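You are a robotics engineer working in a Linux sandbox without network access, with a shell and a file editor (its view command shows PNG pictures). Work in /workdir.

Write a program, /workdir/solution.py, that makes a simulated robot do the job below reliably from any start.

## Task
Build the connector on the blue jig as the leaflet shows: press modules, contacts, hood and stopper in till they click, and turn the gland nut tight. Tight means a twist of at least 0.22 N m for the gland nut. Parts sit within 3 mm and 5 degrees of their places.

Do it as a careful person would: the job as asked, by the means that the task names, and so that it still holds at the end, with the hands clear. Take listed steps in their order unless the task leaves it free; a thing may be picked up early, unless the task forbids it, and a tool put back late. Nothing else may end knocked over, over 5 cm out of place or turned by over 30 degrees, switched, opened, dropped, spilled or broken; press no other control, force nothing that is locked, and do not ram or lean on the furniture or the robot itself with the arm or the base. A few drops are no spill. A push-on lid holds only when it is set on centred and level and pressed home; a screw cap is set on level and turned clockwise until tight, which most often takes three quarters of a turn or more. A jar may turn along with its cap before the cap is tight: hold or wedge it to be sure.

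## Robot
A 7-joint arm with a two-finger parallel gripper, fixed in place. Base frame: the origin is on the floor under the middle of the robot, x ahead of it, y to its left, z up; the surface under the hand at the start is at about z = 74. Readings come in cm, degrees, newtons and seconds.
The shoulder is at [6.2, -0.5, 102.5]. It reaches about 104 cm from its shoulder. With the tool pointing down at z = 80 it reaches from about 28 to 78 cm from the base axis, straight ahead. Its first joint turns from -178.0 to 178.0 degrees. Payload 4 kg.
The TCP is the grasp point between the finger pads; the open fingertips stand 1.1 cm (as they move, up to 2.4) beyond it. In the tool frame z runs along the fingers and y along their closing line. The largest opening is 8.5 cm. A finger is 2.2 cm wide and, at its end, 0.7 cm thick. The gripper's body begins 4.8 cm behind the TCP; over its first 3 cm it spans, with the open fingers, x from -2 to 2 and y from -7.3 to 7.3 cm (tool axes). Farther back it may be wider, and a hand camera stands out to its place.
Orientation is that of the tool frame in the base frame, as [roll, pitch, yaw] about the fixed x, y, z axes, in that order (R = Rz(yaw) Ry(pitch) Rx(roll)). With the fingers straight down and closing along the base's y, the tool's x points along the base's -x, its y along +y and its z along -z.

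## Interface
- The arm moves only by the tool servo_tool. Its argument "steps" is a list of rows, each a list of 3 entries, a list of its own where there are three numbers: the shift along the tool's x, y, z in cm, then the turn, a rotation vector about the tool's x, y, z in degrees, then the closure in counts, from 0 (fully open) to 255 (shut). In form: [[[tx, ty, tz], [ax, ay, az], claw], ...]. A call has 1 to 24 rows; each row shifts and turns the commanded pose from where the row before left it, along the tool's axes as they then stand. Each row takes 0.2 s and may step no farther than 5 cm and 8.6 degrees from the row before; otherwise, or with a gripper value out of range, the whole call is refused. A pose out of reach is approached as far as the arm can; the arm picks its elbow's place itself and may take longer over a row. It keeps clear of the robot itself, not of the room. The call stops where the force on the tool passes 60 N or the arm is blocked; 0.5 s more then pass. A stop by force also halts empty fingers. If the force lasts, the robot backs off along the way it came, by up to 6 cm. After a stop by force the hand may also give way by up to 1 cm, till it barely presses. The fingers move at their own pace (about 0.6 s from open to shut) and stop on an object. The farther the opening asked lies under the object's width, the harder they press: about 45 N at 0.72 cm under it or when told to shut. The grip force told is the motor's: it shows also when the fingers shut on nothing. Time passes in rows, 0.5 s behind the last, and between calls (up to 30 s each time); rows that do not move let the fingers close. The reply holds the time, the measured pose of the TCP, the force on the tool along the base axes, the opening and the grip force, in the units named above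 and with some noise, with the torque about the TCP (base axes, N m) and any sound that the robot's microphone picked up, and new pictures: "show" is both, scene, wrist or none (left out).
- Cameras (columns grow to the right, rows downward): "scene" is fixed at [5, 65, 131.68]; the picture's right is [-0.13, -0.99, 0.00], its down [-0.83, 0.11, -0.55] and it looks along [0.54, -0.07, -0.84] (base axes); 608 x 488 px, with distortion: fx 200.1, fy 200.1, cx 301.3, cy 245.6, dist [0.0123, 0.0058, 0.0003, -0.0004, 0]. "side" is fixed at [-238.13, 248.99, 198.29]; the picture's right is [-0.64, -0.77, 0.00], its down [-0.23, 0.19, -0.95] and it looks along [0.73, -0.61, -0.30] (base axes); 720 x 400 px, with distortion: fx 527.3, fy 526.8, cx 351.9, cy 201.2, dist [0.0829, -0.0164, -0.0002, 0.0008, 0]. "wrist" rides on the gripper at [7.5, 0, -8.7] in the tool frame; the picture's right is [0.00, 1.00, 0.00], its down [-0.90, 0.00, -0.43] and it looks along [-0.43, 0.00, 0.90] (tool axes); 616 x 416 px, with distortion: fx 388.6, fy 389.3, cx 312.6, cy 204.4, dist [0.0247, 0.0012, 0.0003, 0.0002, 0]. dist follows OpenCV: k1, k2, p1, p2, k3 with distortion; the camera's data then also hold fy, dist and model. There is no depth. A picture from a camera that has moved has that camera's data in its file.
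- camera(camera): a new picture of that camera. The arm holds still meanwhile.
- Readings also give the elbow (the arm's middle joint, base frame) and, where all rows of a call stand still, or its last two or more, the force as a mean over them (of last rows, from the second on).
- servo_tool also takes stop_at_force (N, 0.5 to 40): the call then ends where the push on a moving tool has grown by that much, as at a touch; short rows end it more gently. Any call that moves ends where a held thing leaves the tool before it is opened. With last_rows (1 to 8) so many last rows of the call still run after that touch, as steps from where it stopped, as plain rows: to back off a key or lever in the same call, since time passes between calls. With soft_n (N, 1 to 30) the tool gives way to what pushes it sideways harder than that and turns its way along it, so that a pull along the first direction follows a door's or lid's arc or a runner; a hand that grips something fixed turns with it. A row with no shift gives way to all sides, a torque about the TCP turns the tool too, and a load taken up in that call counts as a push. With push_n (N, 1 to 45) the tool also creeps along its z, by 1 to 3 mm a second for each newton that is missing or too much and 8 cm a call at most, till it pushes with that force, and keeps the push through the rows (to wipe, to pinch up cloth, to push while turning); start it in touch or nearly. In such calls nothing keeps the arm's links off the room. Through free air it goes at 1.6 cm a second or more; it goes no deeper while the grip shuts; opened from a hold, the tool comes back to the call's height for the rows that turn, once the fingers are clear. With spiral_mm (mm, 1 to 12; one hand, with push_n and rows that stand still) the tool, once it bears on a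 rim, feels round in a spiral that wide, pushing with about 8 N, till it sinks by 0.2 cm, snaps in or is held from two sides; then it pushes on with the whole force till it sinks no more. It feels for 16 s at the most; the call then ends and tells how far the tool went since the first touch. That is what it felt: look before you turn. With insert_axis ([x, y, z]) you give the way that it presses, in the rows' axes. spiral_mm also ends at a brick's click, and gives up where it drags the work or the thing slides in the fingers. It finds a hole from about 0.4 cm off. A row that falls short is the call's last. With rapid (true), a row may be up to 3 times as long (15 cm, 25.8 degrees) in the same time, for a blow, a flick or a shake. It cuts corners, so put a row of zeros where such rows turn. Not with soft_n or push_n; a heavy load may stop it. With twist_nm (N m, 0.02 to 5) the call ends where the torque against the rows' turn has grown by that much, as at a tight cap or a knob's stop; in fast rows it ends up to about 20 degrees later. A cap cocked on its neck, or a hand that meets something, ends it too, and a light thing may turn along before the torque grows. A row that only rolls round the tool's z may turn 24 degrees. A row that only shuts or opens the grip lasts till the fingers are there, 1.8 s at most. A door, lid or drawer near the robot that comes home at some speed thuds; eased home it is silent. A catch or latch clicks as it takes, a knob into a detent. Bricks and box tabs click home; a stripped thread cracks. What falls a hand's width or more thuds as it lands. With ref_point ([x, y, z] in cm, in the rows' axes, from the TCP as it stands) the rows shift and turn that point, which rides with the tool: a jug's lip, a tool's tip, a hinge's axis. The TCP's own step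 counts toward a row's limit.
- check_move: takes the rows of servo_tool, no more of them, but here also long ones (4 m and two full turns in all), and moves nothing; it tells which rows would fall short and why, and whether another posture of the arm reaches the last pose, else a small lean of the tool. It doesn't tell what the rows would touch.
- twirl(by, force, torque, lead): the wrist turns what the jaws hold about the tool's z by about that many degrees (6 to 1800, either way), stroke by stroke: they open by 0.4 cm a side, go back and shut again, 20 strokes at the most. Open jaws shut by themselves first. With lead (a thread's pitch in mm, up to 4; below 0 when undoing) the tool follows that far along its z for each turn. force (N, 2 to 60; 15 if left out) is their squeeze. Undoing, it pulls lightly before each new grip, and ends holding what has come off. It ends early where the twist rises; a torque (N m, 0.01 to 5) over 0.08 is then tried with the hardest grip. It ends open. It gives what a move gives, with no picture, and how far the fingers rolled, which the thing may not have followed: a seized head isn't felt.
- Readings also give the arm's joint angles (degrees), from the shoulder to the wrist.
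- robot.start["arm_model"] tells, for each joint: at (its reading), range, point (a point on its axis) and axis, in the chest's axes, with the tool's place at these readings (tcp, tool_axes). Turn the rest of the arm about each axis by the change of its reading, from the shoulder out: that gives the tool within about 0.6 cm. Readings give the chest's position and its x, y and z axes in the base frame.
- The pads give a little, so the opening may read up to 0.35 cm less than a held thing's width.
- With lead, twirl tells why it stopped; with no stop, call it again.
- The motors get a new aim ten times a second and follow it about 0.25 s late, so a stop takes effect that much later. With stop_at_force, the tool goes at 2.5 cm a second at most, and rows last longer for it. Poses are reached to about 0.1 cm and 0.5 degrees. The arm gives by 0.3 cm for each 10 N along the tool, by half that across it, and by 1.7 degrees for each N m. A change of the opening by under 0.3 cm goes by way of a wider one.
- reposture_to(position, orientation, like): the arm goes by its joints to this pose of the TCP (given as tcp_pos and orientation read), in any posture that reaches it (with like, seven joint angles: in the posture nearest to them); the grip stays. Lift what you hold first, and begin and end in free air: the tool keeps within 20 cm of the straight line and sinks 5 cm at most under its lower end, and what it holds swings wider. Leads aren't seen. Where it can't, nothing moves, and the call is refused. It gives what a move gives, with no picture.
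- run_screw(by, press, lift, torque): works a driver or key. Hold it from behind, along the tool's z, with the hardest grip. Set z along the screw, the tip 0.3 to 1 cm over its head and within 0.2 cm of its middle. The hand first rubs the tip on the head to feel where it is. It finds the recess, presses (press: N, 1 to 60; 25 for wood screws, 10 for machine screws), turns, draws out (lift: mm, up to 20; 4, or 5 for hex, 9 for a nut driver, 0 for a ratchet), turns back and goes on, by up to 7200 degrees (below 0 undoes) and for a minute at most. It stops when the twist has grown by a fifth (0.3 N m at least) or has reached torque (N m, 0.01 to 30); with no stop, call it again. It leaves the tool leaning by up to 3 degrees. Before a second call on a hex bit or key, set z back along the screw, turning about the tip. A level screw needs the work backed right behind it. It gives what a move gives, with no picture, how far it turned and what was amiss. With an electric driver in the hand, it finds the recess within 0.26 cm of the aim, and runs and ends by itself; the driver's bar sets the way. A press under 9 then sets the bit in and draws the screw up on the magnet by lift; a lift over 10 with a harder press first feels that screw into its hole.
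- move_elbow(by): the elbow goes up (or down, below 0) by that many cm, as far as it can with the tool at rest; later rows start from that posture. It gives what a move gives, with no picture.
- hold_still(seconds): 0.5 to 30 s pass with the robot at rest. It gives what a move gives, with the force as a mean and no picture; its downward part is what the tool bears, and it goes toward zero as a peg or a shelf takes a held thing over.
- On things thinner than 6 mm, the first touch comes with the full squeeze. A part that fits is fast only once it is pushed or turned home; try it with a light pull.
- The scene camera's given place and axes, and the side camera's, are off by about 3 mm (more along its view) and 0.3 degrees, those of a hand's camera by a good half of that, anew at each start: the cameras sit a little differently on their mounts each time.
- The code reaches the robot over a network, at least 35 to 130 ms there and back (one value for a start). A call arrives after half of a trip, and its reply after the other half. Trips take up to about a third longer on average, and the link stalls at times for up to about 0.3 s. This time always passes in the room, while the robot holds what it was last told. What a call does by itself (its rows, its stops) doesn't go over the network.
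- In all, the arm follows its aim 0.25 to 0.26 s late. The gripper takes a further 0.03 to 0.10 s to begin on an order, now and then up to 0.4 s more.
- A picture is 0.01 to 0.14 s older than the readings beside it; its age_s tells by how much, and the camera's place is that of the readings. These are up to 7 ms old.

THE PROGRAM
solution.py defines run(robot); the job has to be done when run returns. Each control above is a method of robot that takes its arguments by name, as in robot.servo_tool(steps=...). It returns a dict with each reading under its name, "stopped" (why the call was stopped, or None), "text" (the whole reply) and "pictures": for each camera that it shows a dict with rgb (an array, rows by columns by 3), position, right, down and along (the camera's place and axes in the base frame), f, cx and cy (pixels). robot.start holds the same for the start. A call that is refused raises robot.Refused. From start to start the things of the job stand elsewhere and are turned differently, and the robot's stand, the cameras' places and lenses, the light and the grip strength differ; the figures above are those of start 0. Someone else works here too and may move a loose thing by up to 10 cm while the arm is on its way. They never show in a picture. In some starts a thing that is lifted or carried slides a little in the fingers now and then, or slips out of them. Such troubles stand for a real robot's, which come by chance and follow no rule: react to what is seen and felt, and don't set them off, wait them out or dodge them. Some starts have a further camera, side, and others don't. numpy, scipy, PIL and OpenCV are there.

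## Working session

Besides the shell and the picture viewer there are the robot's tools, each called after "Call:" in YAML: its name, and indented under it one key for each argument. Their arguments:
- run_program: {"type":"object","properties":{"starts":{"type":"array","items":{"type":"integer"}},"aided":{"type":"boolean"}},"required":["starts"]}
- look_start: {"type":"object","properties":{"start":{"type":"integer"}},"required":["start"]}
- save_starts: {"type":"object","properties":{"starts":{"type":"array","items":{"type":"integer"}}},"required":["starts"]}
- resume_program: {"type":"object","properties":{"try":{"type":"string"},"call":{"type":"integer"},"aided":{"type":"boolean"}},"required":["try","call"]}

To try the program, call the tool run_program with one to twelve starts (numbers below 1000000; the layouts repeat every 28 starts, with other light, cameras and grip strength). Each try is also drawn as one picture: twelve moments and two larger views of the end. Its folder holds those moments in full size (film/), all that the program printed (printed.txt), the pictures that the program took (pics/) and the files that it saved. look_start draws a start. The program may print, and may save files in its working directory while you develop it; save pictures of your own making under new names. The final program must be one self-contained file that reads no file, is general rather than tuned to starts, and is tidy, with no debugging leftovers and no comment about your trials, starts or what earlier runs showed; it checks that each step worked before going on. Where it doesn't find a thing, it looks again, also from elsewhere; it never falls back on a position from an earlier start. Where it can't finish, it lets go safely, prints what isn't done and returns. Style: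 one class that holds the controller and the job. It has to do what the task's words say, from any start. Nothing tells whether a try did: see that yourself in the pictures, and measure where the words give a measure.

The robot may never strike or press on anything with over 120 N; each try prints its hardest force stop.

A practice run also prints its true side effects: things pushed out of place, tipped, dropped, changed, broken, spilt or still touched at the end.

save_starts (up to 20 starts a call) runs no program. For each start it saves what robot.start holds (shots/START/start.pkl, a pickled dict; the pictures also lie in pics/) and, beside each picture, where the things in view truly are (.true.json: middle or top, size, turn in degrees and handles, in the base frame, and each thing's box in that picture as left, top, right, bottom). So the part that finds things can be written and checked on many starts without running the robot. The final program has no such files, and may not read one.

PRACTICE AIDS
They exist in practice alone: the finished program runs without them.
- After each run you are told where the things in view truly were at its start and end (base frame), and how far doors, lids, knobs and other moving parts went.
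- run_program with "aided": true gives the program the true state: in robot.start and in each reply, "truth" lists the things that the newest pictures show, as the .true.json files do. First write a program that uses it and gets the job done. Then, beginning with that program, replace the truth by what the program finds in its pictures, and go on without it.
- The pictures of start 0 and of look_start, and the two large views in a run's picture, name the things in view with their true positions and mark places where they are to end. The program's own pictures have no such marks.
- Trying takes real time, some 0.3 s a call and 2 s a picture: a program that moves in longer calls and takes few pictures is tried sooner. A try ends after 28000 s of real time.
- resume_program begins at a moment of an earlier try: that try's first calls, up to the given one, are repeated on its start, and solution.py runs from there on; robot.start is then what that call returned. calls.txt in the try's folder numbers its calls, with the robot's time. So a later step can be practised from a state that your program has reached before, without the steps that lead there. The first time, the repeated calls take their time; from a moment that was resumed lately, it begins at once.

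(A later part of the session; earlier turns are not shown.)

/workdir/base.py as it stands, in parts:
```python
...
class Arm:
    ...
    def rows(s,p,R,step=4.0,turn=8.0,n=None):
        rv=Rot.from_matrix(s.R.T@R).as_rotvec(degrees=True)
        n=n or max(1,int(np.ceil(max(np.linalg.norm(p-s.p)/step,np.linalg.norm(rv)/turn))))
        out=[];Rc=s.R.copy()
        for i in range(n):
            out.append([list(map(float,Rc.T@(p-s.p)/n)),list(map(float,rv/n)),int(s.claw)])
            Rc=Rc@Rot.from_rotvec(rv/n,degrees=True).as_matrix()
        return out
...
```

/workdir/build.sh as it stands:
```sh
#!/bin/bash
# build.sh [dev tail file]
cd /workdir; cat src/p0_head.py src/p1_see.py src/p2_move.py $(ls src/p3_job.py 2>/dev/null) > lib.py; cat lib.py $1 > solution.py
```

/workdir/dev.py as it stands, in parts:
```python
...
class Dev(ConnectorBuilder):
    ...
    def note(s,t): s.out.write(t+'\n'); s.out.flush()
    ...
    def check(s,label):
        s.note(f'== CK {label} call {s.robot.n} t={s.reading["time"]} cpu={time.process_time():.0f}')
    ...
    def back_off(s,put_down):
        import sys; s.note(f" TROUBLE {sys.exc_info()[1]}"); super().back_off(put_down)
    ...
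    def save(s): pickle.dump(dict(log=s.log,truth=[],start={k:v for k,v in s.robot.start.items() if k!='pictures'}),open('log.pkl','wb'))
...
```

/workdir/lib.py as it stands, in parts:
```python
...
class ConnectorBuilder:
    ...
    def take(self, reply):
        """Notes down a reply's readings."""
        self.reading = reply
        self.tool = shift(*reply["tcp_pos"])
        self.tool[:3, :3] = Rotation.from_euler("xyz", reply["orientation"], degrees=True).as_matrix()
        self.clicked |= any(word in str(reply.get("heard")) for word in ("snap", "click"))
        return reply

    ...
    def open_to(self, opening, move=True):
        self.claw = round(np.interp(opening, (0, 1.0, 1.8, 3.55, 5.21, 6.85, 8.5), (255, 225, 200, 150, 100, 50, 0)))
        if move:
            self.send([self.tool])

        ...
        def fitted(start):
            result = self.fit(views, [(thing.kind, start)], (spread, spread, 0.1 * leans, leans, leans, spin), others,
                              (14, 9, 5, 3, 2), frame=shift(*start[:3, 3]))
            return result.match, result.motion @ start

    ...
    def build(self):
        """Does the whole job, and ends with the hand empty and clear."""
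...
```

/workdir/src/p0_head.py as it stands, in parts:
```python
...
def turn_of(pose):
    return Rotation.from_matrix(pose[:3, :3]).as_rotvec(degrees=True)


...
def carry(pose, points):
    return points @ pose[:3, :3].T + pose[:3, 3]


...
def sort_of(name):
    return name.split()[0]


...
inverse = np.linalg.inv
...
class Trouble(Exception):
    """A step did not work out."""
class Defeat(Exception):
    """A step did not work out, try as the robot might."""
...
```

```bash
cd /workdir && cat > dev_n.py <<'EOF'
class Nat(Dev):
    def view_of(s,picture):
        v=super().view_of(picture); l=s.log[-1]; l['pic']={**l['pic'],'rgb':None}; return v
    def state(s): return {k:v for k,v in super().state().items() if k not in('rng',)}
    def bring(s,seat):
        k=len(s.fitted)
        if s.drops.get(k,0)>0: s.drops[k]-=1; s.arm_drop=True
        return super().bring(seat)
    def send(s,poses,**o):
        if getattr(s,'arm_drop',False) and s.held:
            s.arm_drop=False; k=int(s.rng.integers(0,min(len(poses)-1,20))); rows=[]; last=s.tool
            s.open_to(min(8.5,s.held.hold.width+1.5),move=False)
            for i,p in enumerate(poses[:k+3]):
                st=inverse(last)@p; last=p; rows.append([st[:3,3].round(4).tolist(),turn_of(st).round(4).tolist(),255 if i<k else s.claw])
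            s.note(f' INJECT {s.held.name} row {k}/{len(poses)} at {(poses[k]@s.held.grip)[:3,3].round(1)} T {carry(inverse(s.table),(poses[k]@s.held.grip)[:3,3]).round(1)}')
            s.take(s.robot.servo_tool(steps=rows)); s.held.lost=True; s.injected=True
            raise Trouble('injected')
        return super().send(poses,**o)
    def press(s,name,*a):
        r=super().press(name,*a)
        if name in('hood','stopper') and abs(r)<0.4 and s.skipped: s.clicked=True
        return r
    def keep_trying(s,action,*arguments):
        attempt=lost=0
        while attempt<8 and lost<2 and s.reading['time']<CAP:
            attempt+=1; s.injected=False
            try: return action(*arguments)
            except (Trouble,s.robot.Refused) as t:
                if s.injected: attempt=1
                else: print('T',len(s.fitted),str(t)[:44])
                lost+='not to be found' in str(t) or 'no way to hold' in str(t)
                s.back_off(put_down=attempt%2==0)
        s.note(' FAILED'); print('FAILED',arguments[:1])
        if arguments and arguments[0] in('contact','grommet') and not s.held and s.reading['time']<CAP:
            for n in [n for n in s.astray if sort_of(n)==arguments[0]]: s.astray.discard(n); s.things.pop(n,None)
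            s.fitted.append(arguments); s.skipped=True; return
        raise Defeat('failed')
def run(robot):
    d=Nat(robot); d.rng=r=np.random.default_rng(SEED+int(abs(sum(robot.start['joint angles'])*10))); d.skipped=False
    d.drops=DROPS(r)
    try: d.build(); d.check('end')
    except Exception: traceback.print_exc(limit=-3)
    finally: d.save()
EOF
cat > dev_np.py <<'EOF'
SEED=1; CAP=2600
DROPS=lambda r:{int(k):1+(k==14) for k in [0,1,*r.choice(range(2,6),2,False),*r.choice(range(6,14),3,False),14,15,16,17]}
EOF
./build.sh "dev.py dev_np.py dev_n.py" && python -c "import solution"
```

```text
(no output)
```

Call:
run_program:
  starts: [0,1,3,5,8,10,12,14,16,19,21,25]
  aided: true

```text
start 0: the program ran to its end; ended at 1857 s after 909 calls; force stops 0; side effects: none; picture: runs/046_start0/film.png
truly, at the start (base frame, cm): connector jig middle [26.9, 32.9, 75.4], turned 102.0 degrees; connector housing middle [67.9, 18.7, 78.1], turned -35.0 degrees; housing gasket middle [62.9, 11.7, 76.5], turned -35.0 degrees; rubber grommet middle [6.6, 64.7, 78.0], turned -43.0 degrees; orange module middle [17.7, 61.3, 79.0], turned -43.0 degrees; power contact middle [-0.6, 57.1, 76.7], turned -43.0 degrees; power contact middle [3.0, 60.9, 76.7], turned -43.0 degrees; white module middle [10.2, 68.5, 79.0], turned -43.0 degrees; power contact middle [3.2, 53.6, 76.7], turned -43.0 degrees; power contact middle [6.8, 57.4, 76.7], turned -43.0 degrees; blue module middle [21.5, 57.8, 79.0], turned -43.0 degrees; power contact middle [7.0, 50.0, 76.7], turned -43.0 degrees; power contact middle [10.6, 53.8, 76.7], turned -43.0 degrees; green module middle [13.9, 64.9, 79.0], turned -43.0 degrees; power contact middle [10.8, 46.4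, 76.7], turned -43.0 degrees; power contact middle [14.4, 50.2, 76.7], turned -43.0 degrees
truly, at the end (base frame, cm): connector jig middle [27.0, 32.9, 75.4], turned 102.0 degrees; connector housing middle [27.0, 32.9, 77.3], turned 102.0 degrees; housing gasket middle [26.9, 33.0, 78.1], turned 102.0 degrees; orange module middle [28.0, 28.3, 78.3], turned -78.0 degrees; white module middle [27.3, 31.4, 78.3], turned -78.0 degrees; blue module middle [26.6, 34.5, 78.3], turned -78.0 degrees; green module middle [25.9, 37.5, 78.3], turned -78.0 degrees; connector hood middle [27.0, 32.9, 82.5], turned 102.0 degrees; gland nut middle [27.0, 32.9, 86.8], turned 156.0 degrees; gland stopper middle [27.0, 32.9, 87.9], turned -103.0 degrees; connector leaflet middle [47.4, 47.5, 87.3], turned -45.0 degrees; connector parts block middle [10.4, 57.3, 75.6], turned -43.0 degrees
T 1 no way to hold the gasket
T 1 the fingers did not shut on the gasket
T 1 stopped on the way: stopped in row 22: the h
T 6 the contact 5 has left the fingers
The connector is built.

start 1: the program ran to its end; ended at 1467 s after 648 calls; force stops 0; side effects: none; picture: runs/046_start1/film.png
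truly, at the start (base frame, cm): connector jig middle [25.8, 29.8, 75.4], turned -22.0 degrees; connector housing middle [60.7, 1.2, 78.1], turned -43.0 degrees; housing gasket middle [54.9, -5.1, 76.5], turned -43.0 degrees; rubber grommet middle [9.1, 59.0, 78.0], turned -45.0 degrees; orange module middle [18.3, 48.3, 79.0], turned 12.0 degrees; power contact middle [5.4, 55.3, 76.7], turned -45.0 degrees; white module middle [12.7, 62.6, 79.0], turned -45.0 degrees; power contact middle [5.4, 47.9, 76.7], turned -45.0 degrees; power contact middle [9.1, 51.6, 76.7], turned -45.0 degrees; blue module middle [20.9, 55.8, 79.0], turned -135.0 degrees; power contact middle [9.1, 44.3, 76.7], turned -45.0 degrees; power contact middle [12.7, 47.9, 76.7], turned -45.0 degrees; green module middle [16.4, 59.0, 79.0], turned -45.0 degrees; power contact middle [12.7, 40.6, 76.7], turned -45.0 degrees; power contact middle [16.4, 44.3, 76.7], turned -45.0 degrees; connector hood middle [66.6, 7.5, 80.2], turned -43.0 degrees
truly, at the end (base frame, cm): connector jig middle [25.8, 29.8, 75.4], turned -22.0 degrees; connector housing middle [25.8, 29.8, 77.3], turned -22.0 degrees; housing gasket middle [25.8, 29.8, 78.1], turned -22.0 degrees; rubber grommet middle [8.9, 58.8, 78.0], turned -45.0 degrees; orange module middle [21.5, 31.6, 78.3], turned -23.0 degrees; white module middle [24.4, 30.4, 78.3], turned 157.0 degrees; power contact middle [19.3, 42.3, 74.5], turned -43.0 degrees; green module middle [30.2, 28.0, 78.3], turned 158.0 degrees; connector hood middle [19.4, 3.9, 8.6], turned 121.0 degrees; gland nut middle [14.4, 53.3, 78.0], turned -45.0 degrees; gland stopper middle [7.5, 66.0, 75.3], turned 72.0 degrees; connector parts block middle [12.6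, 51.4, 75.6], turned -45.0 degrees
T 0 the fingers touched something beside the hou
T 0 the fingers touched something beside the hou
T 6 no way to hold the contact 5
T 6 no way to hold the contact 5
FAILED ('contact',)
T 10 the fingers did not shut on the contact 2
T 10 no way to hold the contact 2
T 10 no way to hold the contact 2
FAILED ('contact',)
T 14 the hood is not to be found
T 14 the hood is not to be found
FAILED ('hood',)
Giving up: failed. Not fitted: hood, grommet, nut, stopper

start 3: the program ran to its end; ended at 569 s after 245 calls; force stops 0; side effects: none; picture: runs/046_start3/film.png
truly, at the start (base frame, cm): connector jig middle [44.8, 32.5, 75.4], turned -97.0 degrees; connector housing middle [60.9, 18.6, 76.5], turned 22.0 degrees; housing gasket middle [68.3, 5.3, 76.5], turned -47.0 degrees; rubber grommet middle [23.1, 68.7, 78.0], turned -45.0 degrees; orange module middle [34.2, 65.0, 79.0], turned -45.0 degrees; power contact middle [15.8, 61.3, 76.7], turned -45.0 degrees; power contact middle [19.5, 65.0, 76.7], turned -45.0 degrees; white module middle [26.8, 72.4, 79.0], turned -45.0 degrees; power contact middle [19.5, 57.6, 76.7], turned -45.0 degrees; power contact middle [23.2, 61.3, 76.7], turned -45.0 degrees; blue module middle [37.9, 61.4, 79.0], turned -45.0 degrees; power contact middle [23.2, 54.0, 76.7], turned -45.0 degrees; power contact middle [26.9, 57.7, 76.7], turned -45.0 degrees; green module middle [30.5, 68.7, 79.0], turned -45.0 degrees; power contact middle [26.9, 50.3, 76.7], turned -45.0 degrees; power contact middle [30.6, 54.0, 76.7], turned -45.0 degrees
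truly, at the end (base frame, cm): connector jig middle [44.8, 32.5, 75.4], turned -97.0 degrees; connector housing middle [44.8, 32.5, 77.3], turned -97.0 degrees; housing gasket middle [44.8, 32.5, 78.1], turned 83.0 degrees; rubber grommet middle [23.1, 68.7, 78.0], turned -45.0 degrees; orange module middle [45.4, 37.1, 78.3], turned -97.0 degrees; power contact middle [15.8, 61.3, 76.7], turned -45.0 degrees; power contact middle [19.5, 65.0, 76.7], turned -45.0 degrees; white module middle [52.0, 42.5, 76.5], turned 45.0 degrees; power contact middle [19.5, 57.6, 76.7], turned -45.0 degrees; power contact middle [23.2, 61.3, 76.7], turned -45.0 degrees; blue module middle [37.9, 61.4, 79.0], turned -45.0 degrees; power contact middle [23.2, 54.0, 76.7], turned -45.0 degrees; power contact middle [26.9, 57.7, 76.7], turned -45.0 degrees; green module middle [30.5, 68.7, 79.0], turned -45.0 degrees; power contact middle [26.9, 50.3, 76.7], turned -45.0 degrees; power contact middle [30.6, 54.0, 76.7], turned -45.0 degrees
T 0 stopped on the way: stopped in row 2: the he
T 3 the white is not to be found
T 3 the white is not to be found
FAILED ('white',)
Giving up: failed. Not fitted: white, blue, green, contact, contact, contact, contact, contact, contact, contact, contact, hood, grommet, nut, stopper

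start 5: the program ran to its end; ended at 1959 s after 940 calls; force stops 0; side effects: none; picture: runs/046_start5/film.png
truly, at the start (base frame, cm): connector jig middle [33.1, 40.3, 75.4], turned -44.0 degrees; connector housing middle [70.3, 20.3, 78.1], turned -32.0 degrees; housing gasket middle [65.7, 13.0, 76.5], turned -32.0 degrees; rubber grommet middle [9.6, 71.4, 78.0], turned -41.0 degrees; orange module middle [20.9, 68.4, 79.0], turned -41.0 degrees; power contact middle [2.8, 63.6, 76.7], turned -41.0 degrees; power contact middle [6.2, 67.5, 76.7], turned -41.0 degrees; white module middle [13.0, 75.3, 79.0], turned -41.0 degrees; power contact middle [6.7, 60.2, 76.7], turned -41.0 degrees; power contact middle [10.1, 64.1, 76.7], turned -41.0 degrees; blue module middle [19.1, 62.2, 79.0], turned 51.0 degrees; power contact middle [10.6, 56.7, 76.7], turned -41.0 degrees; power contact middle [14.0, 60.6, 76.7], turned -41.0 degrees; green module middle [17.0, 71.9, 79.0], turned -41.0 degrees; power contact middle [14.5, 53.3, 76.7], turned -41.0 degrees; power contact middle [17.9, 57.2, 76.7], turned -41.0 degrees
truly, at the end (base frame, cm): connector jig middle [33.1, 40.3, 75.4], turned -44.0 degrees; connector housing middle [33.1, 40.3, 77.3], turned -44.0 degrees; housing gasket middle [33.1, 40.3, 78.1], turned 136.0 degrees; white module middle [32.0, 41.4, 78.3], turned -44.0 degrees; blue module middle [34.2, 39.2, 78.3], turned 135.0 degrees; green module middle [36.5, 37.0, 78.3], turned 136.0 degrees; connector hood middle [33.1, 40.3, 82.5], turned 136.0 degrees; gland nut middle [33.1, 40.3, 86.8], turned -73.0 degrees; gland stopper middle [33.1, 40.3, 87.9], turned -76.0 degrees; connector leaflet middle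 [49.8, 52.0, 87.3], turned -44.0 degrees; connector parts block middle [13.5, 64.3, 75.6], turned -42.0 degrees
T 16 the fingers touched something beside the nut
T 16 the fingers did not shut on the nut
The connector is built.

start 8: the program ran to its end; ended at 2505 s after 1177 calls; force stops 0; side effects: none; picture: runs/046_start8/film.png
truly, at the start (base frame, cm): connector jig middle [45.5, 24.7, 75.4], turned -147.0 degrees; connector housing middle [66.4, 7.7, 78.1], turned -38.0 degrees; housing gasket middle [61.1, 1.0, 76.5], turned -38.0 degrees; orange module middle [24.6, 61.6, 79.0], turned -43.0 degrees; white module middle [17.0, 68.7, 79.0], turned -43.0 degrees; blue module middle [25.9, 55.8, 79.0], turned -140.0 degrees; green module middle [20.8, 65.1, 79.0], turned -43.0 degrees; connector hood middle [75.7, 20.2, 78.0], turned -46.0 degrees; gland nut middle [19.1, 59.6, 78.0], turned -43.0 degrees; gland stopper middle [27.9, 38.5, 75.3], turned 35.0 degrees; connector leaflet middle [54.4, 47.3, 87.3], turned -45.0 degrees; connector parts block middle [17.3, 57.7, 75.6], turned -43.0 degrees; connector shell rest middle [66.4, 7.7, 75.1], turned -38.0 degrees
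truly, at the end (base frame, cm): connector jig middle [45.4, 24.6, 75.4], turned -147.0 degrees; connector housing middle [45.4, 24.6, 77.3], turned -146.0 degrees; housing gasket middle [45.4, 24.6, 78.1], turned 34.0 degrees; orange module middle [49.3, 27.2, 78.3], turned -146.0 degrees; power contact middle [37.2, 18.1, 76.2], turned -157.0 degrees; white module middle [46.7, 25.5, 78.3], turned -146.0 degrees; blue module middle [44.1, 23.7, 78.3], turned -146.0 degrees; green module middle [41.5, 22.0, 78.3], turned -146.0 degrees; connector hood middle [45.4, 24.6, 82.5], turned -146.0 degrees; gland nut middle [45.4, 24.6, 86.8], turned -132.0 degrees; gland stopper middle [45.4, 24.6, 87.9], turned -29.0 degrees; connector leaflet middle [54.4, 48.3, 87.3], turned -44.0 degrees; connector shell rest middle [66.5, 7.7, 75.1], turned -39.0 degrees
truly, parts that move: door turns from 0 (shut) to 100 (open) degrees: 0 at the start, 0 to 0 on the way, 0 at the end
T 3 no way to set the white
T 3 the fingers did not shut on the white
T 9 the contact 1 does not go in
T 9 the contact 1 does not go in
T 9 the contact 1 does not go in
T 13 the contact 7 is not home
The connector is built.

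start 10: the program ran to its end; ended at 692 s after 297 calls; force stops 0; side effects: none; picture: runs/046_start10/film.png
truly, at the start (base frame, cm): connector jig middle [37.2, -3.8, 75.4], turned 120.0 degrees; connector housing middle [46.5, -30.2, 78.1], turned -101.0 degrees; housing gasket middle [38.1, -28.6, 76.5], turned -101.0 degrees; rubber grommet middle [47.4, 47.3, 78.0], turned -101.0 degrees; orange module middle [50.5, 36.1, 79.0], turned -101.0 degrees; power contact middle [42.3, 48.4, 76.7], turned -101.0 degrees; white module middle [52.5, 46.3, 79.0], turned -101.0 degrees; power contact middle [41.3, 43.3, 76.7], turned -101.0 degrees; blue module middle [49.4, 31.0, 79.0], turned -101.0 degrees; power contact middle [40.3, 38.2, 76.7], turned -101.0 degrees; green module middle [51.5, 41.2, 79.0], turned -101.0 degrees; power contact middle [39.2, 33.1, 76.7], turned -101.0 degrees; connector hood middle [62.6, -36.7, 78.7], turned 118.0 degrees; gland nut middle [45.9, 39.7, 78.0], turned -101.0 degrees; gland stopper middle [43.0, 10.5, 75.3], turned 28.0 degrees; connector parts block middle [43.3, 40.2, 75.6], turned -101.0 degrees
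truly, at the end (base frame, cm): connector jig middle [37.2, -3.8, 75.4], turned 120.0 degrees; connector housing middle [37.2, -3.8, 77.3], turned 120.0 degrees; rubber grommet middle [47.4, 47.3, 78.0], turned -101.0 degrees; power contact middle [42.3, 48.4, 76.7], turned -101.0 degrees; white module middle [52.5, 46.3, 79.0], turned -101.0 degrees; power contact middle [36.2, 44.3, 76.7], turned -101.0 degrees; power contact middle [41.3, 43.3, 76.7], turned -101.0 degrees; blue module middle [50.0, 31.0, 79.0], turned -105.0 degrees; power contact middle [35.2, 39.2, 76.7], turned -101.0 degrees; power contact middle [40.3, 38.2, 76.7], turned -101.0 degrees; green module middle [51.5, 41.2, 79.0], turned -101.0 degrees; power contact middle [34.1, 34.1, 76.7], turned -101.0 degrees; power contact middle [39.2, 33.1, 76.7], turned -101.0 degrees; connector hood middle [62.6, -36.7, 78.7], turned 118.0 degrees; gland nut middle [45.9, 39.7, 78.0], turned -101.0 degrees; connector parts block middle [43.3, 40.2, 75.6], turned -101.0 degrees
T 2 the fingers did not shut on the orange
T 2 stopped on the way: stopped in row 2: the fo
The first module does not click: turning the housing round.
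T 2 the orange is not to be found
T 2 the orange is not to be found
FAILED ('orange',)
Giving up: failed. Not fitted: orange, white, blue, green, contact, contact, contact, contact, contact, contact, contact, contact, hood, grommet, nut, stopper

start 12: the program ran to its end; ended at 1485 s after 710 calls; force stops 0; side effects: none; picture: runs/046_start12/film.png
truly, at the start (base frame, cm): connector jig middle [39.1, 36.5, 75.4], turned 122.0 degrees; connector housing middle [59.1, 19.3, 78.1], turned -42.0 degrees; housing gasket middle [53.3, 12.9, 76.5], turned -42.0 degrees; rubber grommet middle [5.9, 73.6, 78.0], turned -36.0 degrees; orange module middle [17.3, 65.4, 79.0], turned 42.0 degrees; power contact middle [-0.2, 65.1, 76.7], turned -36.0 degrees; power contact middle [2.8, 69.4, 76.7], turned -36.0 degrees; white module middle [8.9, 77.8, 79.0], turned -36.0 degrees; power contact middle [4.0, 62.1, 76.7], turned -36.0 degrees; power contact middle [7.1, 66.3, 76.7], turned -36.0 degrees; blue module middle [21.6, 68.7, 79.0], turned -36.0 degrees; power contact middle [8.3, 59.1, 76.7], turned -36.0 degrees; power contact middle [11.3, 63.3, 76.7], turned -36.0 degrees; green module middle [13.1, 74.8, 79.0], turned -36.0 degrees; connector hood middle [64.8, 25.7, 80.2], turned -42.0 degrees; gland nut middle [12.2, 69.1, 78.0], turned -36.0 degrees
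truly, at the end (base frame, cm): connector jig middle [39.1, 36.6, 75.4], turned 122.0 degrees; connector housing middle [39.1, 36.5, 77.3], turned 122.0 degrees; housing gasket middle [39.1, 36.5, 78.1], turned 122.0 degrees; rubber grommet middle [39.1, 36.5, 86.3], turned -43.0 degrees; orange module middle [41.7, 32.5, 78.3], turned 122.0 degrees; white module middle [40.0, 35.2, 78.3], turned -57.0 degrees; blue module middle [38.3, 37.9, 78.3], turned -58.0 degrees; green module middle [36.6, 40.5, 78.3], turned -57.0 degrees; connector hood middle [39.1, 36.5, 82.5], turned -58.0 degrees; gland nut middle [39.1, 40.2, 86.2], turned -79.0 degrees; gland stopper middle [45.8, 39.6, 74.9], turned -174.0 degrees; connector parts block middle [11.0, 66.9, 75.6], turned -35.0 degrees; connector leaflet middle [47.3, 54.3, 87.3], turned -45.0 degrees
T 14 the fingers touched something beside the hoo
T 14 the fingers touched something beside the hoo
T 16 no way to hold the nut
T 16 the nut is not to be found
FAILED ('nut',)
Giving up: failed. Not fitted: nut, stopper

start 14: the program ran to its end; ended at 1833 s after 828 calls; force stops 0; side effects: none; picture: runs/046_start14/film.png
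truly, at the start (base frame, cm): connector jig middle [39.0, 7.7, 75.4], turned -119.0 degrees; connector housing middle [44.4, -35.3, 78.1], turned -97.0 degrees; housing gasket middle [35.9, -34.2, 76.5], turned -97.0 degrees; orange module middle [48.0, 31.8, 79.0], turned -89.0 degrees; white module middle [47.8, 42.2, 79.0], turned -89.0 degrees; blue module middle [48.1, 26.6, 79.0], turned -89.0 degrees; green module middle [47.9, 37.0, 79.0], turned -89.0 degrees; power contact middle [37.7, 26.5, 76.7], turned -89.0 degrees; connector hood middle [61.8, -36.1, 78.7], turned 41.0 degrees; gland nut middle [42.7, 34.4, 78.0], turned -89.0 degrees; connector leaflet middle [61.1, 0.0, 87.3], turned -88.0 degrees
truly, at the end (base frame, cm): connector jig middle [39.0, 7.7, 75.4], turned -119.0 degrees; connector housing middle [39.0, 7.7, 77.3], turned -119.0 degrees; housing gasket middle [39.0, 7.7, 78.1], turned 61.0 degrees; orange module middle [41.3, 11.8, 78.3], turned -120.0 degrees; white module middle [39.8, 9.1, 78.3], turned -119.0 degrees; power contact middle [46.0, 23.2, 74.5], turned -102.0 degrees; blue module middle [38.3, 6.3, 78.3], turned -119.0 degrees; green module middle [36.7, 3.6, 78.3], turned -119.0 degrees; connector hood middle [39.0, 7.7, 82.5], turned -119.0 degrees; gland nut middle [39.0, 7.7, 86.8], turned -132.0 degrees; gland stopper middle [39.0, 7.7, 87.9], turned -17.0 degrees; connector leaflet middle [61.2, 0.0, 87.3], turned -88.0 degrees; connector parts block middle [40.1, 34.3, 75.6], turned -89.0 degrees
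T 4 the blue does not go in
T 10 the fingers did not shut on the contact 10
T 10 no way to hold the contact 10
T 10 no way to hold the contact 10
FAILED ('contact',)
The connector is built.

start 16: the program ran to its end; ended at 635 s after 271 calls; force stops 0; side effects: none; picture: runs/046_start16/film.png
truly, at the start (base frame, cm): connector jig middle [40.2, 20.1, 75.4], turned -69.0 degrees; connector housing middle [63.7, 6.1, 78.1], turned -35.0 degrees; housing gasket middle [58.7, -0.9, 76.5], turned -35.0 degrees; rubber grommet middle [12.1, 66.3, 78.0], turned -41.0 degrees; orange module middle [23.4, 63.5, 79.0], turned -41.0 degrees; power contact middle [5.4, 58.4, 76.7], turned -41.0 degrees; power contact middle [8.8, 62.4, 76.7], turned -41.0 degrees; white module middle [15.5, 70.3, 79.0], turned -41.0 degrees; power contact middle [9.3, 55.1, 76.7], turned -41.0 degrees; power contact middle [12.7, 59.0, 76.7], turned -41.0 degrees; blue module middle [27.4, 60.1, 79.0], turned -41.0 degrees; power contact middle [13.3, 51.7, 76.7], turned -41.0 degrees; power contact middle [16.7, 55.6, 76.7], turned -41.0 degrees; green module middle [19.5, 66.9, 79.0], turned -41.0 degrees; connector hood middle [79.1, 13.5, 78.6], turned -83.0 degrees; gland nut middle [18.1, 61.3, 78.0], turned -41.0 degrees
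truly, at the end (base frame, cm): connector jig middle [40.2, 20.1, 75.4], turned -69.0 degrees; connector housing middle [40.2, 20.1, 77.3], turned -69.0 degrees; housing gasket middle [40.2, 20.1, 78.1], turned 111.0 degrees; rubber grommet middle [12.1, 66.3, 78.0], turned -41.0 degrees; orange module middle [38.5, 24.5, 78.3], turned -69.0 degrees; power contact middle [5.4, 58.4, 76.7], turned -41.0 degrees; power contact middle [8.8, 62.4, 76.7], turned -41.0 degrees; white module middle [13.1, 38.3, 75.4], turned -30.0 degrees; power contact middle [9.3, 55.1, 76.7], turned -41.0 degrees; power contact middle [12.7, 59.0, 76.7], turned -41.0 degrees; blue module middle [27.4, 60.1, 79.0], turned -41.0 degrees; power contact middle [13.3, 51.7, 76.7], turned -41.0 degrees; power contact middle [16.7, 55.6, 76.7], turned -41.0 degrees; green module middle [19.5, 66.9, 79.0], turned -41.0 degrees; power contact middle [17.2, 48.3, 76.7], turned -41.0 degrees; power contact middle [20.6, 52.2, 76.7], turned -41.0 degrees
T 3 the white is not to be found
T 3 the white is not to be found
FAILED ('white',)
Giving up: failed. Not fitted: white, blue, green, contact, contact, contact, contact, contact, contact, contact, contact, hood, grommet, nut, stopper

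start 19: the program ran to its end; ended at 1745 s after 836 calls; force stops 0; side effects: none; picture: runs/046_start19/film.png
truly, at the start (base frame, cm): connector jig middle [39.3, 7.3, 75.4], turned 161.0 degrees; connector housing middle [49.4, -29.1, 78.1], turned -81.0 degrees; housing gasket middle [40.9, -30.4, 76.5], turned -81.0 degrees; rubber grommet middle [47.7, 45.8, 78.0], turned -92.0 degrees; orange module middle [52.4, 35.2, 79.0], turned -92.0 degrees; power contact middle [37.3, 46.2, 76.7], turned -92.0 degrees; power contact middle [42.5, 46.0, 76.7], turned -92.0 degrees; white module middle [52.9, 45.6, 79.0], turned -92.0 degrees; power contact middle [37.1, 41.0, 76.7], turned -92.0 degrees; power contact middle [42.3, 40.8, 76.7], turned -92.0 degrees; blue module middle [52.2, 30.0, 79.0], turned -92.0 degrees; power contact middle [36.9, 35.8, 76.7], turned -92.0 degrees; power contact middle [42.1, 35.6, 76.7], turned -92.0 degrees; green module middle [52.7, 40.4, 79.0], turned -92.0 degrees; power contact middle [36.7, 30.6, 76.7], turned -92.0 degrees; power contact middle [41.9, 30.4, 76.7], turned -92.0 degrees
truly, at the end (base frame, cm): connector jig middle [39.5, 7.3, 75.4], turned 160.0 degrees; connector housing middle [39.5, 7.3, 77.3], turned 160.0 degrees; housing gasket middle [39.5, 7.3, 78.1], turned -19.0 degrees; connector hood middle [39.5, 7.3, 82.5], turned -19.0 degrees; gland nut middle [39.5, 7.3, 86.8], turned -129.0 degrees; gland stopper middle [39.5, 7.3, 87.9], turned -2.0 degrees; connector leaflet middle [61.9, 5.0, 87.3], turned -90.0 degrees; connector parts block middle [44.7, 38.1, 75.6], turned -92.0 degrees
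T 15 the grommet is not home
The connector is built.

start 21: the program ran to its end; ended at 2039 s after 950 calls; force stops 0; side effects: cn stopper on the floor; picture: runs/046_start21/film.png
truly, at the start (base frame, cm): connector jig middle [42.6, 8.6, 75.4], turned 179.0 degrees; connector housing middle [54.9, -30.2, 78.1], turned -97.0 degrees; housing gasket middle [46.4, -29.2, 76.5], turned -97.0 degrees; rubber grommet middle [53.3, 47.8, 78.0], turned -84.0 degrees; orange module middle [59.5, 38.0, 79.0], turned -84.0 degrees; power contact middle [42.9, 46.7, 76.7], turned -84.0 degrees; power contact middle [48.1, 47.2, 76.7], turned -84.0 degrees; white module middle [58.4, 48.3, 79.0], turned -84.0 degrees; power contact middle [43.5, 41.5, 76.7], turned -84.0 degrees; power contact middle [48.6, 42.1, 76.7], turned -84.0 degrees; blue module middle [56.5, 32.6, 79.0], turned -33.0 degrees; power contact middle [44.0, 36.3, 76.7], turned -84.0 degrees; power contact middle [49.2, 36.9, 76.7], turned -84.0 degrees; green module middle [59.0, 43.2, 79.0], turned -84.0 degrees; power contact middle [44.6, 31.2, 76.7], turned -84.0 degrees; power contact middle [49.7, 31.7, 76.7], turned -84.0 degrees
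truly, at the end (base frame, cm): connector jig middle [42.6, 8.6, 75.4], turned 179.0 degrees; connector housing middle [42.6, 8.6, 77.3], turned 179.0 degrees; housing gasket middle [42.6, 8.6, 78.1], turned -1.0 degrees; orange module middle [47.3, 8.6, 78.3], turned 179.0 degrees; white module middle [44.2, 8.6, 78.3], turned -1.0 degrees; blue module middle [41.0, 8.6, 78.3], turned -1.0 degrees; green module middle [37.9, 8.7, 78.3], turned 179.0 degrees; connector hood middle [42.6, 8.6, 82.5], turned -1.0 degrees; gland nut middle [42.6, 8.6, 86.8], turned -133.0 degrees; connector parts block middle [51.4, 39.8, 75.6], turned -84.0 degrees
T 3 stopped on the way: stopped in row 1: the he
T 15 the grommet is not home
T 17 the stopper is not to be found
T 17 the stopper is not to be found
FAILED ('stopper',)
Giving up: failed. Not fitted: stopper

start 25: the program ran to its end; ended at 691 s after 316 calls; force stops 0; side effects: cn module2 on the floor; picture: runs/046_start25/film.png
truly, at the start (base frame, cm): connector jig middle [31.5, 38.5, 75.4], turned -45.0 degrees; connector housing middle [60.8, 18.5, 78.1], turned -53.0 degrees; housing gasket middle [53.9, 13.3, 76.5], turned -53.0 degrees; orange module middle [19.4, 70.3, 79.0], turned -48.0 degrees; white module middle [12.4, 78.1, 79.0], turned -48.0 degrees; blue module middle [22.8, 66.4, 79.0], turned -48.0 degrees; green module middle [15.9, 74.2, 79.0], turned -48.0 degrees; connector hood middle [67.7, 23.6, 80.2], turned -53.0 degrees; gland nut middle [13.7, 68.8, 78.0], turned -48.0 degrees; connector shell rest middle [60.8, 18.5, 75.1], turned -53.0 degrees; connector leaflet middle [43.9, 51.1, 87.3], turned -45.0 degrees
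truly, at the end (base frame, cm): connector jig middle [31.5, 38.5, 75.4], turned -45.0 degrees; connector housing middle [31.5, 38.5, 77.3], turned -45.0 degrees; housing gasket middle [31.5, 38.6, 78.1], turned 135.0 degrees; rubber grommet middle [8.5, 74.6, 78.0], turned -48.0 degrees; orange module middle [28.2, 41.9, 78.3], turned -45.0 degrees; power contact middle [0.8, 67.7, 76.7], turned -48.0 degrees; power contact middle [4.7, 71.1, 76.7], turned -48.0 degrees; white module middle [30.4, 39.7, 78.3], turned -45.0 degrees; power contact middle [4.3, 63.8, 76.7], turned -48.0 degrees; power contact middle [8.1, 67.3, 76.7], turned -48.0 degrees; blue module middle [-108.3, 43.0, 1.4], turned -119.0 degrees; power contact middle [7.7, 59.9, 76.7], turned -48.0 degrees; power contact middle [11.6, 63.4, 76.7], turned -48.0 degrees; green module middle [15.9, 74.2, 79.0], turned -48.0 degrees; power contact middle [11.2, 56.0, 76.7], turned -48.0 degrees; power contact middle [15.1, 59.5, 76.7], turned -48.0 degrees
T 4 the blue is not to be found
T 4 the blue is not to be found
FAILED ('blue',)
Giving up: failed. Not fitted: blue, green, contact, contact, contact, contact, contact, contact, contact, contact, hood, grommet, nut, stopper
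```

```bash
cd /workdir && cp final_v3.py solution.py; for d in runs/046_start*; do echo $d; grep -h 'INJECT\|FAILED' $d/trace.txt | awk '/INJECT/{l=$0} /FAILED/{print l}'; done; grep -h INJECT runs/046*/trace.txt | wc -l; grep -h INJECT runs/046*/trace.txt | sed 's/.* T \[//; s/\]//' | awk '{printf "%.0f/%.0f ", $1,$3}'; echo; grep -v '^  #\| pic ' runs/046_start8/trace.txt | sed -n '/INJECT contact 1/,/CK hood/p' | cut -c1-150 | head -120
```

```text
runs/046_start0
runs/046_start1
 INJECT contact 5 row 6/14 at [17.4 41.1 86.2] T [-8.7 22.  12.3]
 INJECT contact 2 row 12/17 at [26.3 29.5 86. ] T [-10.6   7.4  12. ]
 INJECT hood row 8/13 at [25.3 29.  86. ] T [-11.7   7.7  12.1]
runs/046_start10
 INJECT orange row 9/29 at [52.9 21.7 86.5] T [ 2.9 16.7 12.6]
runs/046_start12
 INJECT nut row 16/18 at [39.  37.9 90.1] T [-5.9 -5.9 16.2]
runs/046_start14
 INJECT contact 10 row 12/20 at [40.2 14.5 86.3] T [-9.8 14.5 12.3]
runs/046_start16
 INJECT white row 10/27 at [26.4 49.3 87.1] T [ 3.7 21.  13.1]
runs/046_start19
runs/046_start21
 INJECT nut row 2/14 at [53.1 37.9 85.2] T [-1.7 32.6 11.2]
runs/046_start25
 INJECT blue row 13/29 at [ 21.5  35.7 105.4] T [-14.5   4.9  31.5]
runs/046_start3
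 INJECT white row 15/23 at [45.2 39.3 92.7] T [-5.7  5.3 18.7]
runs/046_start5
runs/046_start8
103
-3/12 -1/19 -1/13 1/7 -8/12 -13/12 -7/12 8/29 -1/19 -3/14 -5/12 -2/9 -5/18 -8/13 4/11 3/18 -9/12 -11/12 -13/11 -21/12 -12/12 -4/12 -13/10 3/13 -4/18 -13/13 -8/10 -6/18 -8/12 -4/12 -3/12 -7/12 -2/13 -6/16 -2/12 -10/13 -1/13 -3/12 -10/10 -14/12 -10/12 -9/21 -9/12 -6/15 -6/14 -1/17 -4/12 -6/13 4/13 -1/18 -7/13 2/13 2/7 -8/8 -9/12 -6/13 -5/13 -11/12 -10/15 -3/12 1/21 -6/19 -9/7 -1/20 -0/13 -4/12 -7/12 -7/5 -6/13 -12/12 -9/15 -2/11 0/18 -4/13 7/10 -14/32 -9/12 -13/9 -6/19 4/9 -4/18 3/7 -4/12 -6/5 -12/12 -12/12 -10/11 -11/9 -3/11 -3/16 9/20 -8/12 -16/13 2/19 2/13 -13/12 -9/12 -4/12 -1/19 -3/8 -3/12 -2/15 -10/14 
 INJECT contact 1 row 5/27 at [17.  49.4 86. ] T [-13.1  27.9  12. ]
 TROUBLE injected
== CK contact call 486 t=1052.7 cpu=134
 find contact 1 True 0.54 [17.8  50.07 77.19] err [ 0.   -0.03 -0.01] yaw 0.0 tilt 84.7/90
 find contact 1 True 0.72 [17.8  50.14 77.17] err [-0.    0.04 -0.03] yaw -0.0 tilt 90.0/90
 plan contact 1 (1.0, 1.85) yaw 0 lean 45 roll 0 tight 0 slant 45 cost 6.88 cpu 0
 track contact 1 True m0.96 s0.82 [ 0.01 -0.13  0.    0.    0.    1.45] [17.81 50.06 77.17] err [ 0.01 -0.04 -0.03] yaw -0.0 tilt 90.0/90
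 hold m0.81 s0.29 [-0.    0.   -0.03  1.02  0.64  1.06] moved [ 0.03 -0.09 -0.01] 0.6 [47.22 24.81 87.47] err [0.02 0.01 0.07] yaw -0.0 tilt 1.7/2
 track jig True m0.66 s0.10 [ 0.03 -0.03  0.    0.    0.    0.43] [45.49 24.62 75.36] err [-0.01 -0.08 -0.04] yaw 1.0 tilt 0.0/0
 TROUBLE the contact 1 does not go in
 hold m1.00 s0.27 [0.01 0.01 0.02 0.21 2.76 0.75] moved [ 0.16 -0.02  0.09] 2.8 [38.36 37.9  77.95] err [-0.04  0.1  -0.05] yaw 0.0 tilt 87.5/89
 put down contact 1 [38.43 37.86 74.4 ] err [-0.07  0.16 -0.1 ] yaw -0.0 tilt 88.1/84
== CK contact call 526 t=1149.2 cpu=143
 find contact 1 True 0.81 [39.41 36.23 75.08] err [ 0.01  0.03 -0.02] yaw 0.0 tilt 75.2/77
 find contact 1 True 0.69 [38.61 37.68 74.49] err [ 0.11 -0.02 -0.01] yaw -0.0 tilt 90.0/84
 plan contact 1 (1.0, 1.85) yaw 0 lean 45 roll 0 tight 0 slant 45 cost 8.45 cpu 0
 track contact 1 True m0.64 s0.82 [ 0.07 -0.42  0.    0.    0.   -2.41] [38.77 37.31 74.49] err [ 0.27 -0.39 -0.01] yaw 0.0 tilt 90.0/84
 hold m1.00 s0.25 [-0.01  0.03 -0.   -1.11  3.06 -0.05] moved [0.16 0.09 0.09] 3.1 [47.3  24.7  87.51] err [-0.   -0.1  -0.39] yaw -0.0 tilt 3.1/5
 track jig True m0.42 s0.14 [-0.58  0.03  0.    0.    0.    1.01] [45.39 24.47 75.36] err [-0.01 -0.13 -0.04] yaw 1.2 tilt 0.0/0
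 TROUBLE the contact 1 does not go in
== CK contact call 559 t=1235.7 cpu=154
 hold m0.93 s0.27 [-0.04  0.02 -0.05 -0.52  3.64  0.36] moved [0.17 0.04 0.06] 3.6 [47.19 24.56 87.57] err [-0.01  0.06 -0.33] yaw 0.0 tilt 1.1/5
 track jig True m0.66 s0.12 [-0.01  0.07  0.    0.    0.   -0.47] [45.38 24.55 75.36] err [-0.02 -0.05 -0.04] yaw 0.7 tilt 0.0/0
 TROUBLE the contact 1 does not go in
 hold m0.98 s0.25 [-0.06  0.03 -0.09 -1.33  4.5  -0.12] moved [0.2  0.11 0.05] 4.5 [37.73 36.57 78.  ] err [ 0.33 -0.23  0.1 ] yaw 0.0 tilt 89.1/83
 put down contact 1 [37.43 36.77 74.57] err [ 0.33 -0.23  0.07] yaw 0.0 tilt 89.1/84
== CK contact call 574 t=1277.7 cpu=155
 find contact 1 True 0.82 [38.13 35.96 75.17] err [-0.07  0.06  0.07] yaw 0.0 tilt 74.6/76
 find contact 1 True 0.75 [38.16 35.96 75.11] err [-0.04  0.06  0.01] yaw 0.0 tilt 73.4/76
 plan contact 1 (1.0, 1.85) yaw 180 lean -36 roll 0 tight 0 slant 37 cost 7.50 cpu 0
 track contact 1 True m0.98 s0.88 [-0.01 -0.07  0.    0.    0.   -0.68] [38.16 35.91 75.11] err [-0.04  0.01  0.01] yaw 0.0 tilt 73.4/76
 hold m0.82 s0.45 [-0.06  0.02 -0.   -0.38 -1.36  0.22] moved [-0.12  0.04  0.04] -1.4 [46.96 24.62 87.54] err [-0.04  0.02 -0.06] yaw 0.0 tilt 1.4/2
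 track jig True m0.63 s0.43 [ 0.02  0.05  0.    0.    0.   -0.07] [45.4  24.6  75.36] err [ 0.    0.   -0.04] yaw 0.7 tilt 0.0/0
 inserted left 1.03 clicked False
 pressed left 0.08 clicked True
== CK contact call 609 t=1356.0 cpu=161
 plan contact 6 (1.0, 2.45) yaw 30 lean 0 roll 0 tight 0 slant 0 cost 0.48 cpu 0
 track contact 6 True m0.76 s0.61 [-0.01 -0.02  0.    0.    0.    0.  ] [13.66 57.56 76.66] err [ 0.06  0.06 -0.04] yaw 0.0 tilt 0.0/0
 hold m0.87 s0.41 [-0.01  0.02 -0.02  0.   -0.98  0.  ] moved [-0.07  0.02 -0.02] -1.0 [43.66 24.63 87.48] err [-0.04  0.03 -0.02] yaw -0.0 tilt 1.0/0
 track jig True m0.66 s0.56 [ 0.   -0.02  0.    0.    0.   -0.06] [45.4  24.58 75.36] err [ 0.   -0.02 -0.04] yaw 0.6 tilt 0.0/0
 inserted left 0.01 clicked True
== CK contact call 629 t=1391.4 cpu=162
 plan contact 2 (1.0, 2.45) yaw 45 lean 0 roll 0 tight 0 slant 0 cost 0.47 cpu 0
 track contact 2 True m0.91 s0.61 [-0.04 -0.03  0.    0.    0.    0.  ] [10.07 53.75 76.66] err [-0.03 -0.05 -0.04] yaw 0.0 tilt 0.0/0
 hold m0.88 s0.30 [-0.    0.01  0.16  0.   -0.96  0.  ] moved [-0.06  0.01  0.16] -1.0 [44.43 22.92 87.15] err [-0.07  0.12 -0.15] yaw 0.0 tilt 1.1/1
 track jig True m0.33 s0.54 [-0.24 -0.1   0.    0.    0.   -3.61] [45.4  24.58 75.36] err [ 0.   -0.02 -0.04] yaw 0.7 tilt 0.0/0
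 inserted left -0.14 clicked True
== CK contact call 647 t=1431.2 cpu=169
 plan contact 3 (1.0, 2.45) yaw 45 lean 0 roll 0 tight 0 slant 0 cost 0.46 cpu 0
 track contact 3 True m0.91 s0.61 [-0.01 -0.02  0.    0.    0.    0.  ] [ 6.3  57.32 76.66] err [ 0.    0.02 -0.04] yaw 0.0 tilt 0.0/0
 INJECT contact 3 row 10/29 at [22.2 50.4 86.2] T [-8.7 24.9 12.3]
 TROUBLE injected
== CK contact call 658 t=1450.9 cpu=169
 find contact 3 True 0.76 [25.02 46.61 74.48] err [ 0.02  0.01 -0.02] yaw 0.0 tilt 90.0/90
 find contact 3 True 0.75 [25.03 46.59 74.46] err [ 0.03 -0.01 -0.04] yaw 0.0 tilt 90.0/90
 plan contact 3 (1.0, 1.85) yaw 165 lean -126 roll -18 tight 0 slant 35 cost 33.80 cpu 1
 track contact 3 True m0.90 s0.75 [0.05 0.32 0.   0.   0.   0.03] [25.09 46.91 74.46] err [ 0.09  0.31 -0.04] yaw -0.0 tilt 90.0/90
 hold m0.82 s0.30 [-0.04  0.02 -0.07 -0.04  0.34  0.89] moved [-0.04  0.06 -0.08] 0.3 [30.87 40.99 83.27] err [ 0.07 -0.21  0.07] yaw 0.0 tilt 100.2/9
 put down contact 3 [31.69 40.71 74.84] err [ 0.39 -0.29  0.34] yaw 0.0 tilt 100.3/90
 find contact 3 True 0.87 [40.67 37.17 74.48] err [ 0.07  0.07 -0.02] yaw 0.0 tilt 90.0/90
 find contact 3 True 0.83 [40.65 37.13 74.48] err [ 0.05  0.03 -0.02] yaw -0.0 tilt 90.0/90
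 plan contact 3 (1.0, 1.85) yaw 180 lean -45 roll 0 tight 0 slant 45 cost 8.75 cpu 0
 track contact 3 True m0.92 s0.89 [-0.04 -0.1   0.    0.    0.    0.46] [40.59 37.02 74.48] err [-0.01 -0.08 -0.02] yaw 0.0 tilt 90.0/90
 hold m0.41 s0.86 [ 0.1  -0.   -0.03  0.24  2.02 -0.38] moved [-0.09 -0.02  0.16] -1.0 [40.93 23.07 87.44] err [-0.07  0.17 -0.06] yaw 0.0 tilt 1.0/1
 track jig True m0.35 s0.23 [-0.01 -0.34  0.    0.    0.    0.92] [45.41 24.59 75.36] err [ 0.01 -0.01 -0.04] yaw 0.4 tilt 0.0/0
 inserted left 0.19 clicked False
 pressed left 0.07 clicked True
== CK contact call 731 t=1609.0 cpu=190
 plan contact 7 (1.0, 2.45) yaw 45 lean 0 roll 0 tight 0 slant 0 cost 0.46 cpu 0
 track contact 7 True m0.79 s0.61 [-0.02 -0.01  0.    0.    0.    0.  ] [ 9.86 61.12 76.66] err [ 0.06  0.02 -0.04] yaw 0.0 tilt 0.0/0
 INJECT contact 7 row 11/29 at [28.  50.8 86.4] T [-4.4 21.  12.5]
 TROUBLE injected
== CK contact call 742 t=1629.2 cpu=190
 find contact 7 True 0.72 [31.4  40.97 74.48] err [ 0.1  -0.03 -0.02] yaw -0.0 tilt 90.0/90
 find contact 7 True 0.81 [31.4  40.99 74.47] err [ 0.1  -0.01 -0.03] yaw -0.0 tilt 89.9/90
 plan contact 7 (1.0, 1.85) yaw 180 lean -54 roll 0 tight 0 slant 36 cost 10.47 cpu 0
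 track contact 7 True m0.91 s0.79 [ 0.02  0.02  0.    0.    0.   -0.96] [31.38 41.   74.47] err [ 0.08  0.   -0.03] yaw 0.0 tilt 89.9/90
 hold m0.96 s0.44 [-0.02 -0.    0.19  0.43 -1.23 -0.5 ] moved [-0.08 -0.04  0.24] -1.2 [41.13 23.07 87.27] err [-0.17  0.17 -0.03] yaw 0.0 tilt 11.6/1
 track jig False m0.42 s0.19 [-0.09 -0.36  0.    0.    0.   -0.17] [45.41 24.59 75.36] err [ 0.01 -0.01 -0.04] yaw 0.4 tilt 0.0/0
 track jig False m0.64 s0.26 [ 0.03 -0.07  0.    0.    0.    0.01] [45.41 24.59 75.36] err [ 0.01 -0.01 -0.04] yaw 0.4 tilt 0.0/0
 track jig True m0.74 s0.14 [-0.03 -0.04  0.    0.    0.   -0.45] [45.38 24.55 75.36] err [-0.02 -0.05 -0.04] yaw -0.1 tilt 0.0/0
 hold m1.00 s0.44 [-0.02  0.    0.11  0.26 -1.08 -0.43] moved [-0.07 -0.03  0.15] -1.1 [36.54 17.59 88.05] err [-0.06  0.09 -0.05] yaw -0.0 tilt 1.2/2
 inserted left 0.29 clicked False
 pressed left -1.28 clicked False
 pressed left -1.12 clicked False
 TROUBLE the contact 7 is not home
== CK contact call 802 t=1735.1 cpu=204
 track jig False m0.18 s0.45 [ 0.18 -0.09  0.    0.    0.    0.77] [40.47 21.33 75.36] err [-4.93 -3.27 -0.04] yaw -0.1 tilt 0.0/0
 find jig True 0.72 [45.44 24.56 75.36] err [ 0.04 -0.04 -0.04] yaw 0.6 tilt 0.0/0
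 find jig True 0.71 [45.42 24.54 75.36] err [ 0.02 -0.06 -0.04] yaw 0.6 tilt 0.0/0
 track jig True m0.63 s0.26 [-0.01  0.    0.    0.    0.   -0.53] [45.41 24.54 75.36] err [ 0.01 -0.06 -0.04] yaw 0.1 tilt 0.0/0
 lies_on False m0.11 s0.61 [-0.06 -0.    0.13 -0.01 -0.27  0.  ] [37.07 18.06 79.44] err [-0.13 -0.04  3.24] yaw 0.0 tilt 0.0/0
 find contact 7 False 
 find contact 7 True 0.68 [27.88 50.25 74.72] err [-21.02  22.35  -5.88] yaw -0.0 tilt 84.1/0
 find contact 7 True 0.84 [28.26 50.4  74.48] err [ 0.06  0.   -0.02] yaw -0.0 tilt 90.0/90
 plan contact 7 (1.0, 1.85) yaw 180 lean -45 roll 0 tight 0 slant 45 cost 8.55 cpu 0
 track contact 7 True m0.82 s0.88 [ 0.18  0.22  0.    0.    0.   -3.33] [28.35 50.53 74.48] err [ 0.15  0.13 -0.02] yaw -0.0 tilt 90.0/90
 hold m0.94 s0.43 [-0.01  0.02  0.13 -1.28 -0.78  0.6 ] moved [-0.05  0.1   0.15] -0.8 [41.71 21.19 87.16] err [-0.09  0.09 -0.04] yaw -0.0 tilt 1.8/2
 track jig False m0.64 s0.38 [0.   0.04 0.   0.   0.   0.28] [45.41 24.54 75.36] err [ 0.01 -0.06 -0.04] yaw 0.1 tilt 0.0/0
 track jig True m0.68 s0.34 [ 0.02 -0.02  0.    0.    0.    0.75] [45.43 24.53 75.36] err [ 0.03 -0.07 -0.04] yaw 0.8 tilt 0.0/0
 hold m0.83 s0.43 [ 0.01  0.02  0.01 -1.26 -0.53  0.65] moved [-0.02  0.1   0.02] -0.5 [41.86 21.17 87.4 ] err [-0.04 -0.03 -0.  ] yaw -0.0 tilt 1.5/2
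 inserted left 0.35 clicked False
 pressed left 0.08 clicked True
== CK hood call 871 t=1891.3 cpu=223
```

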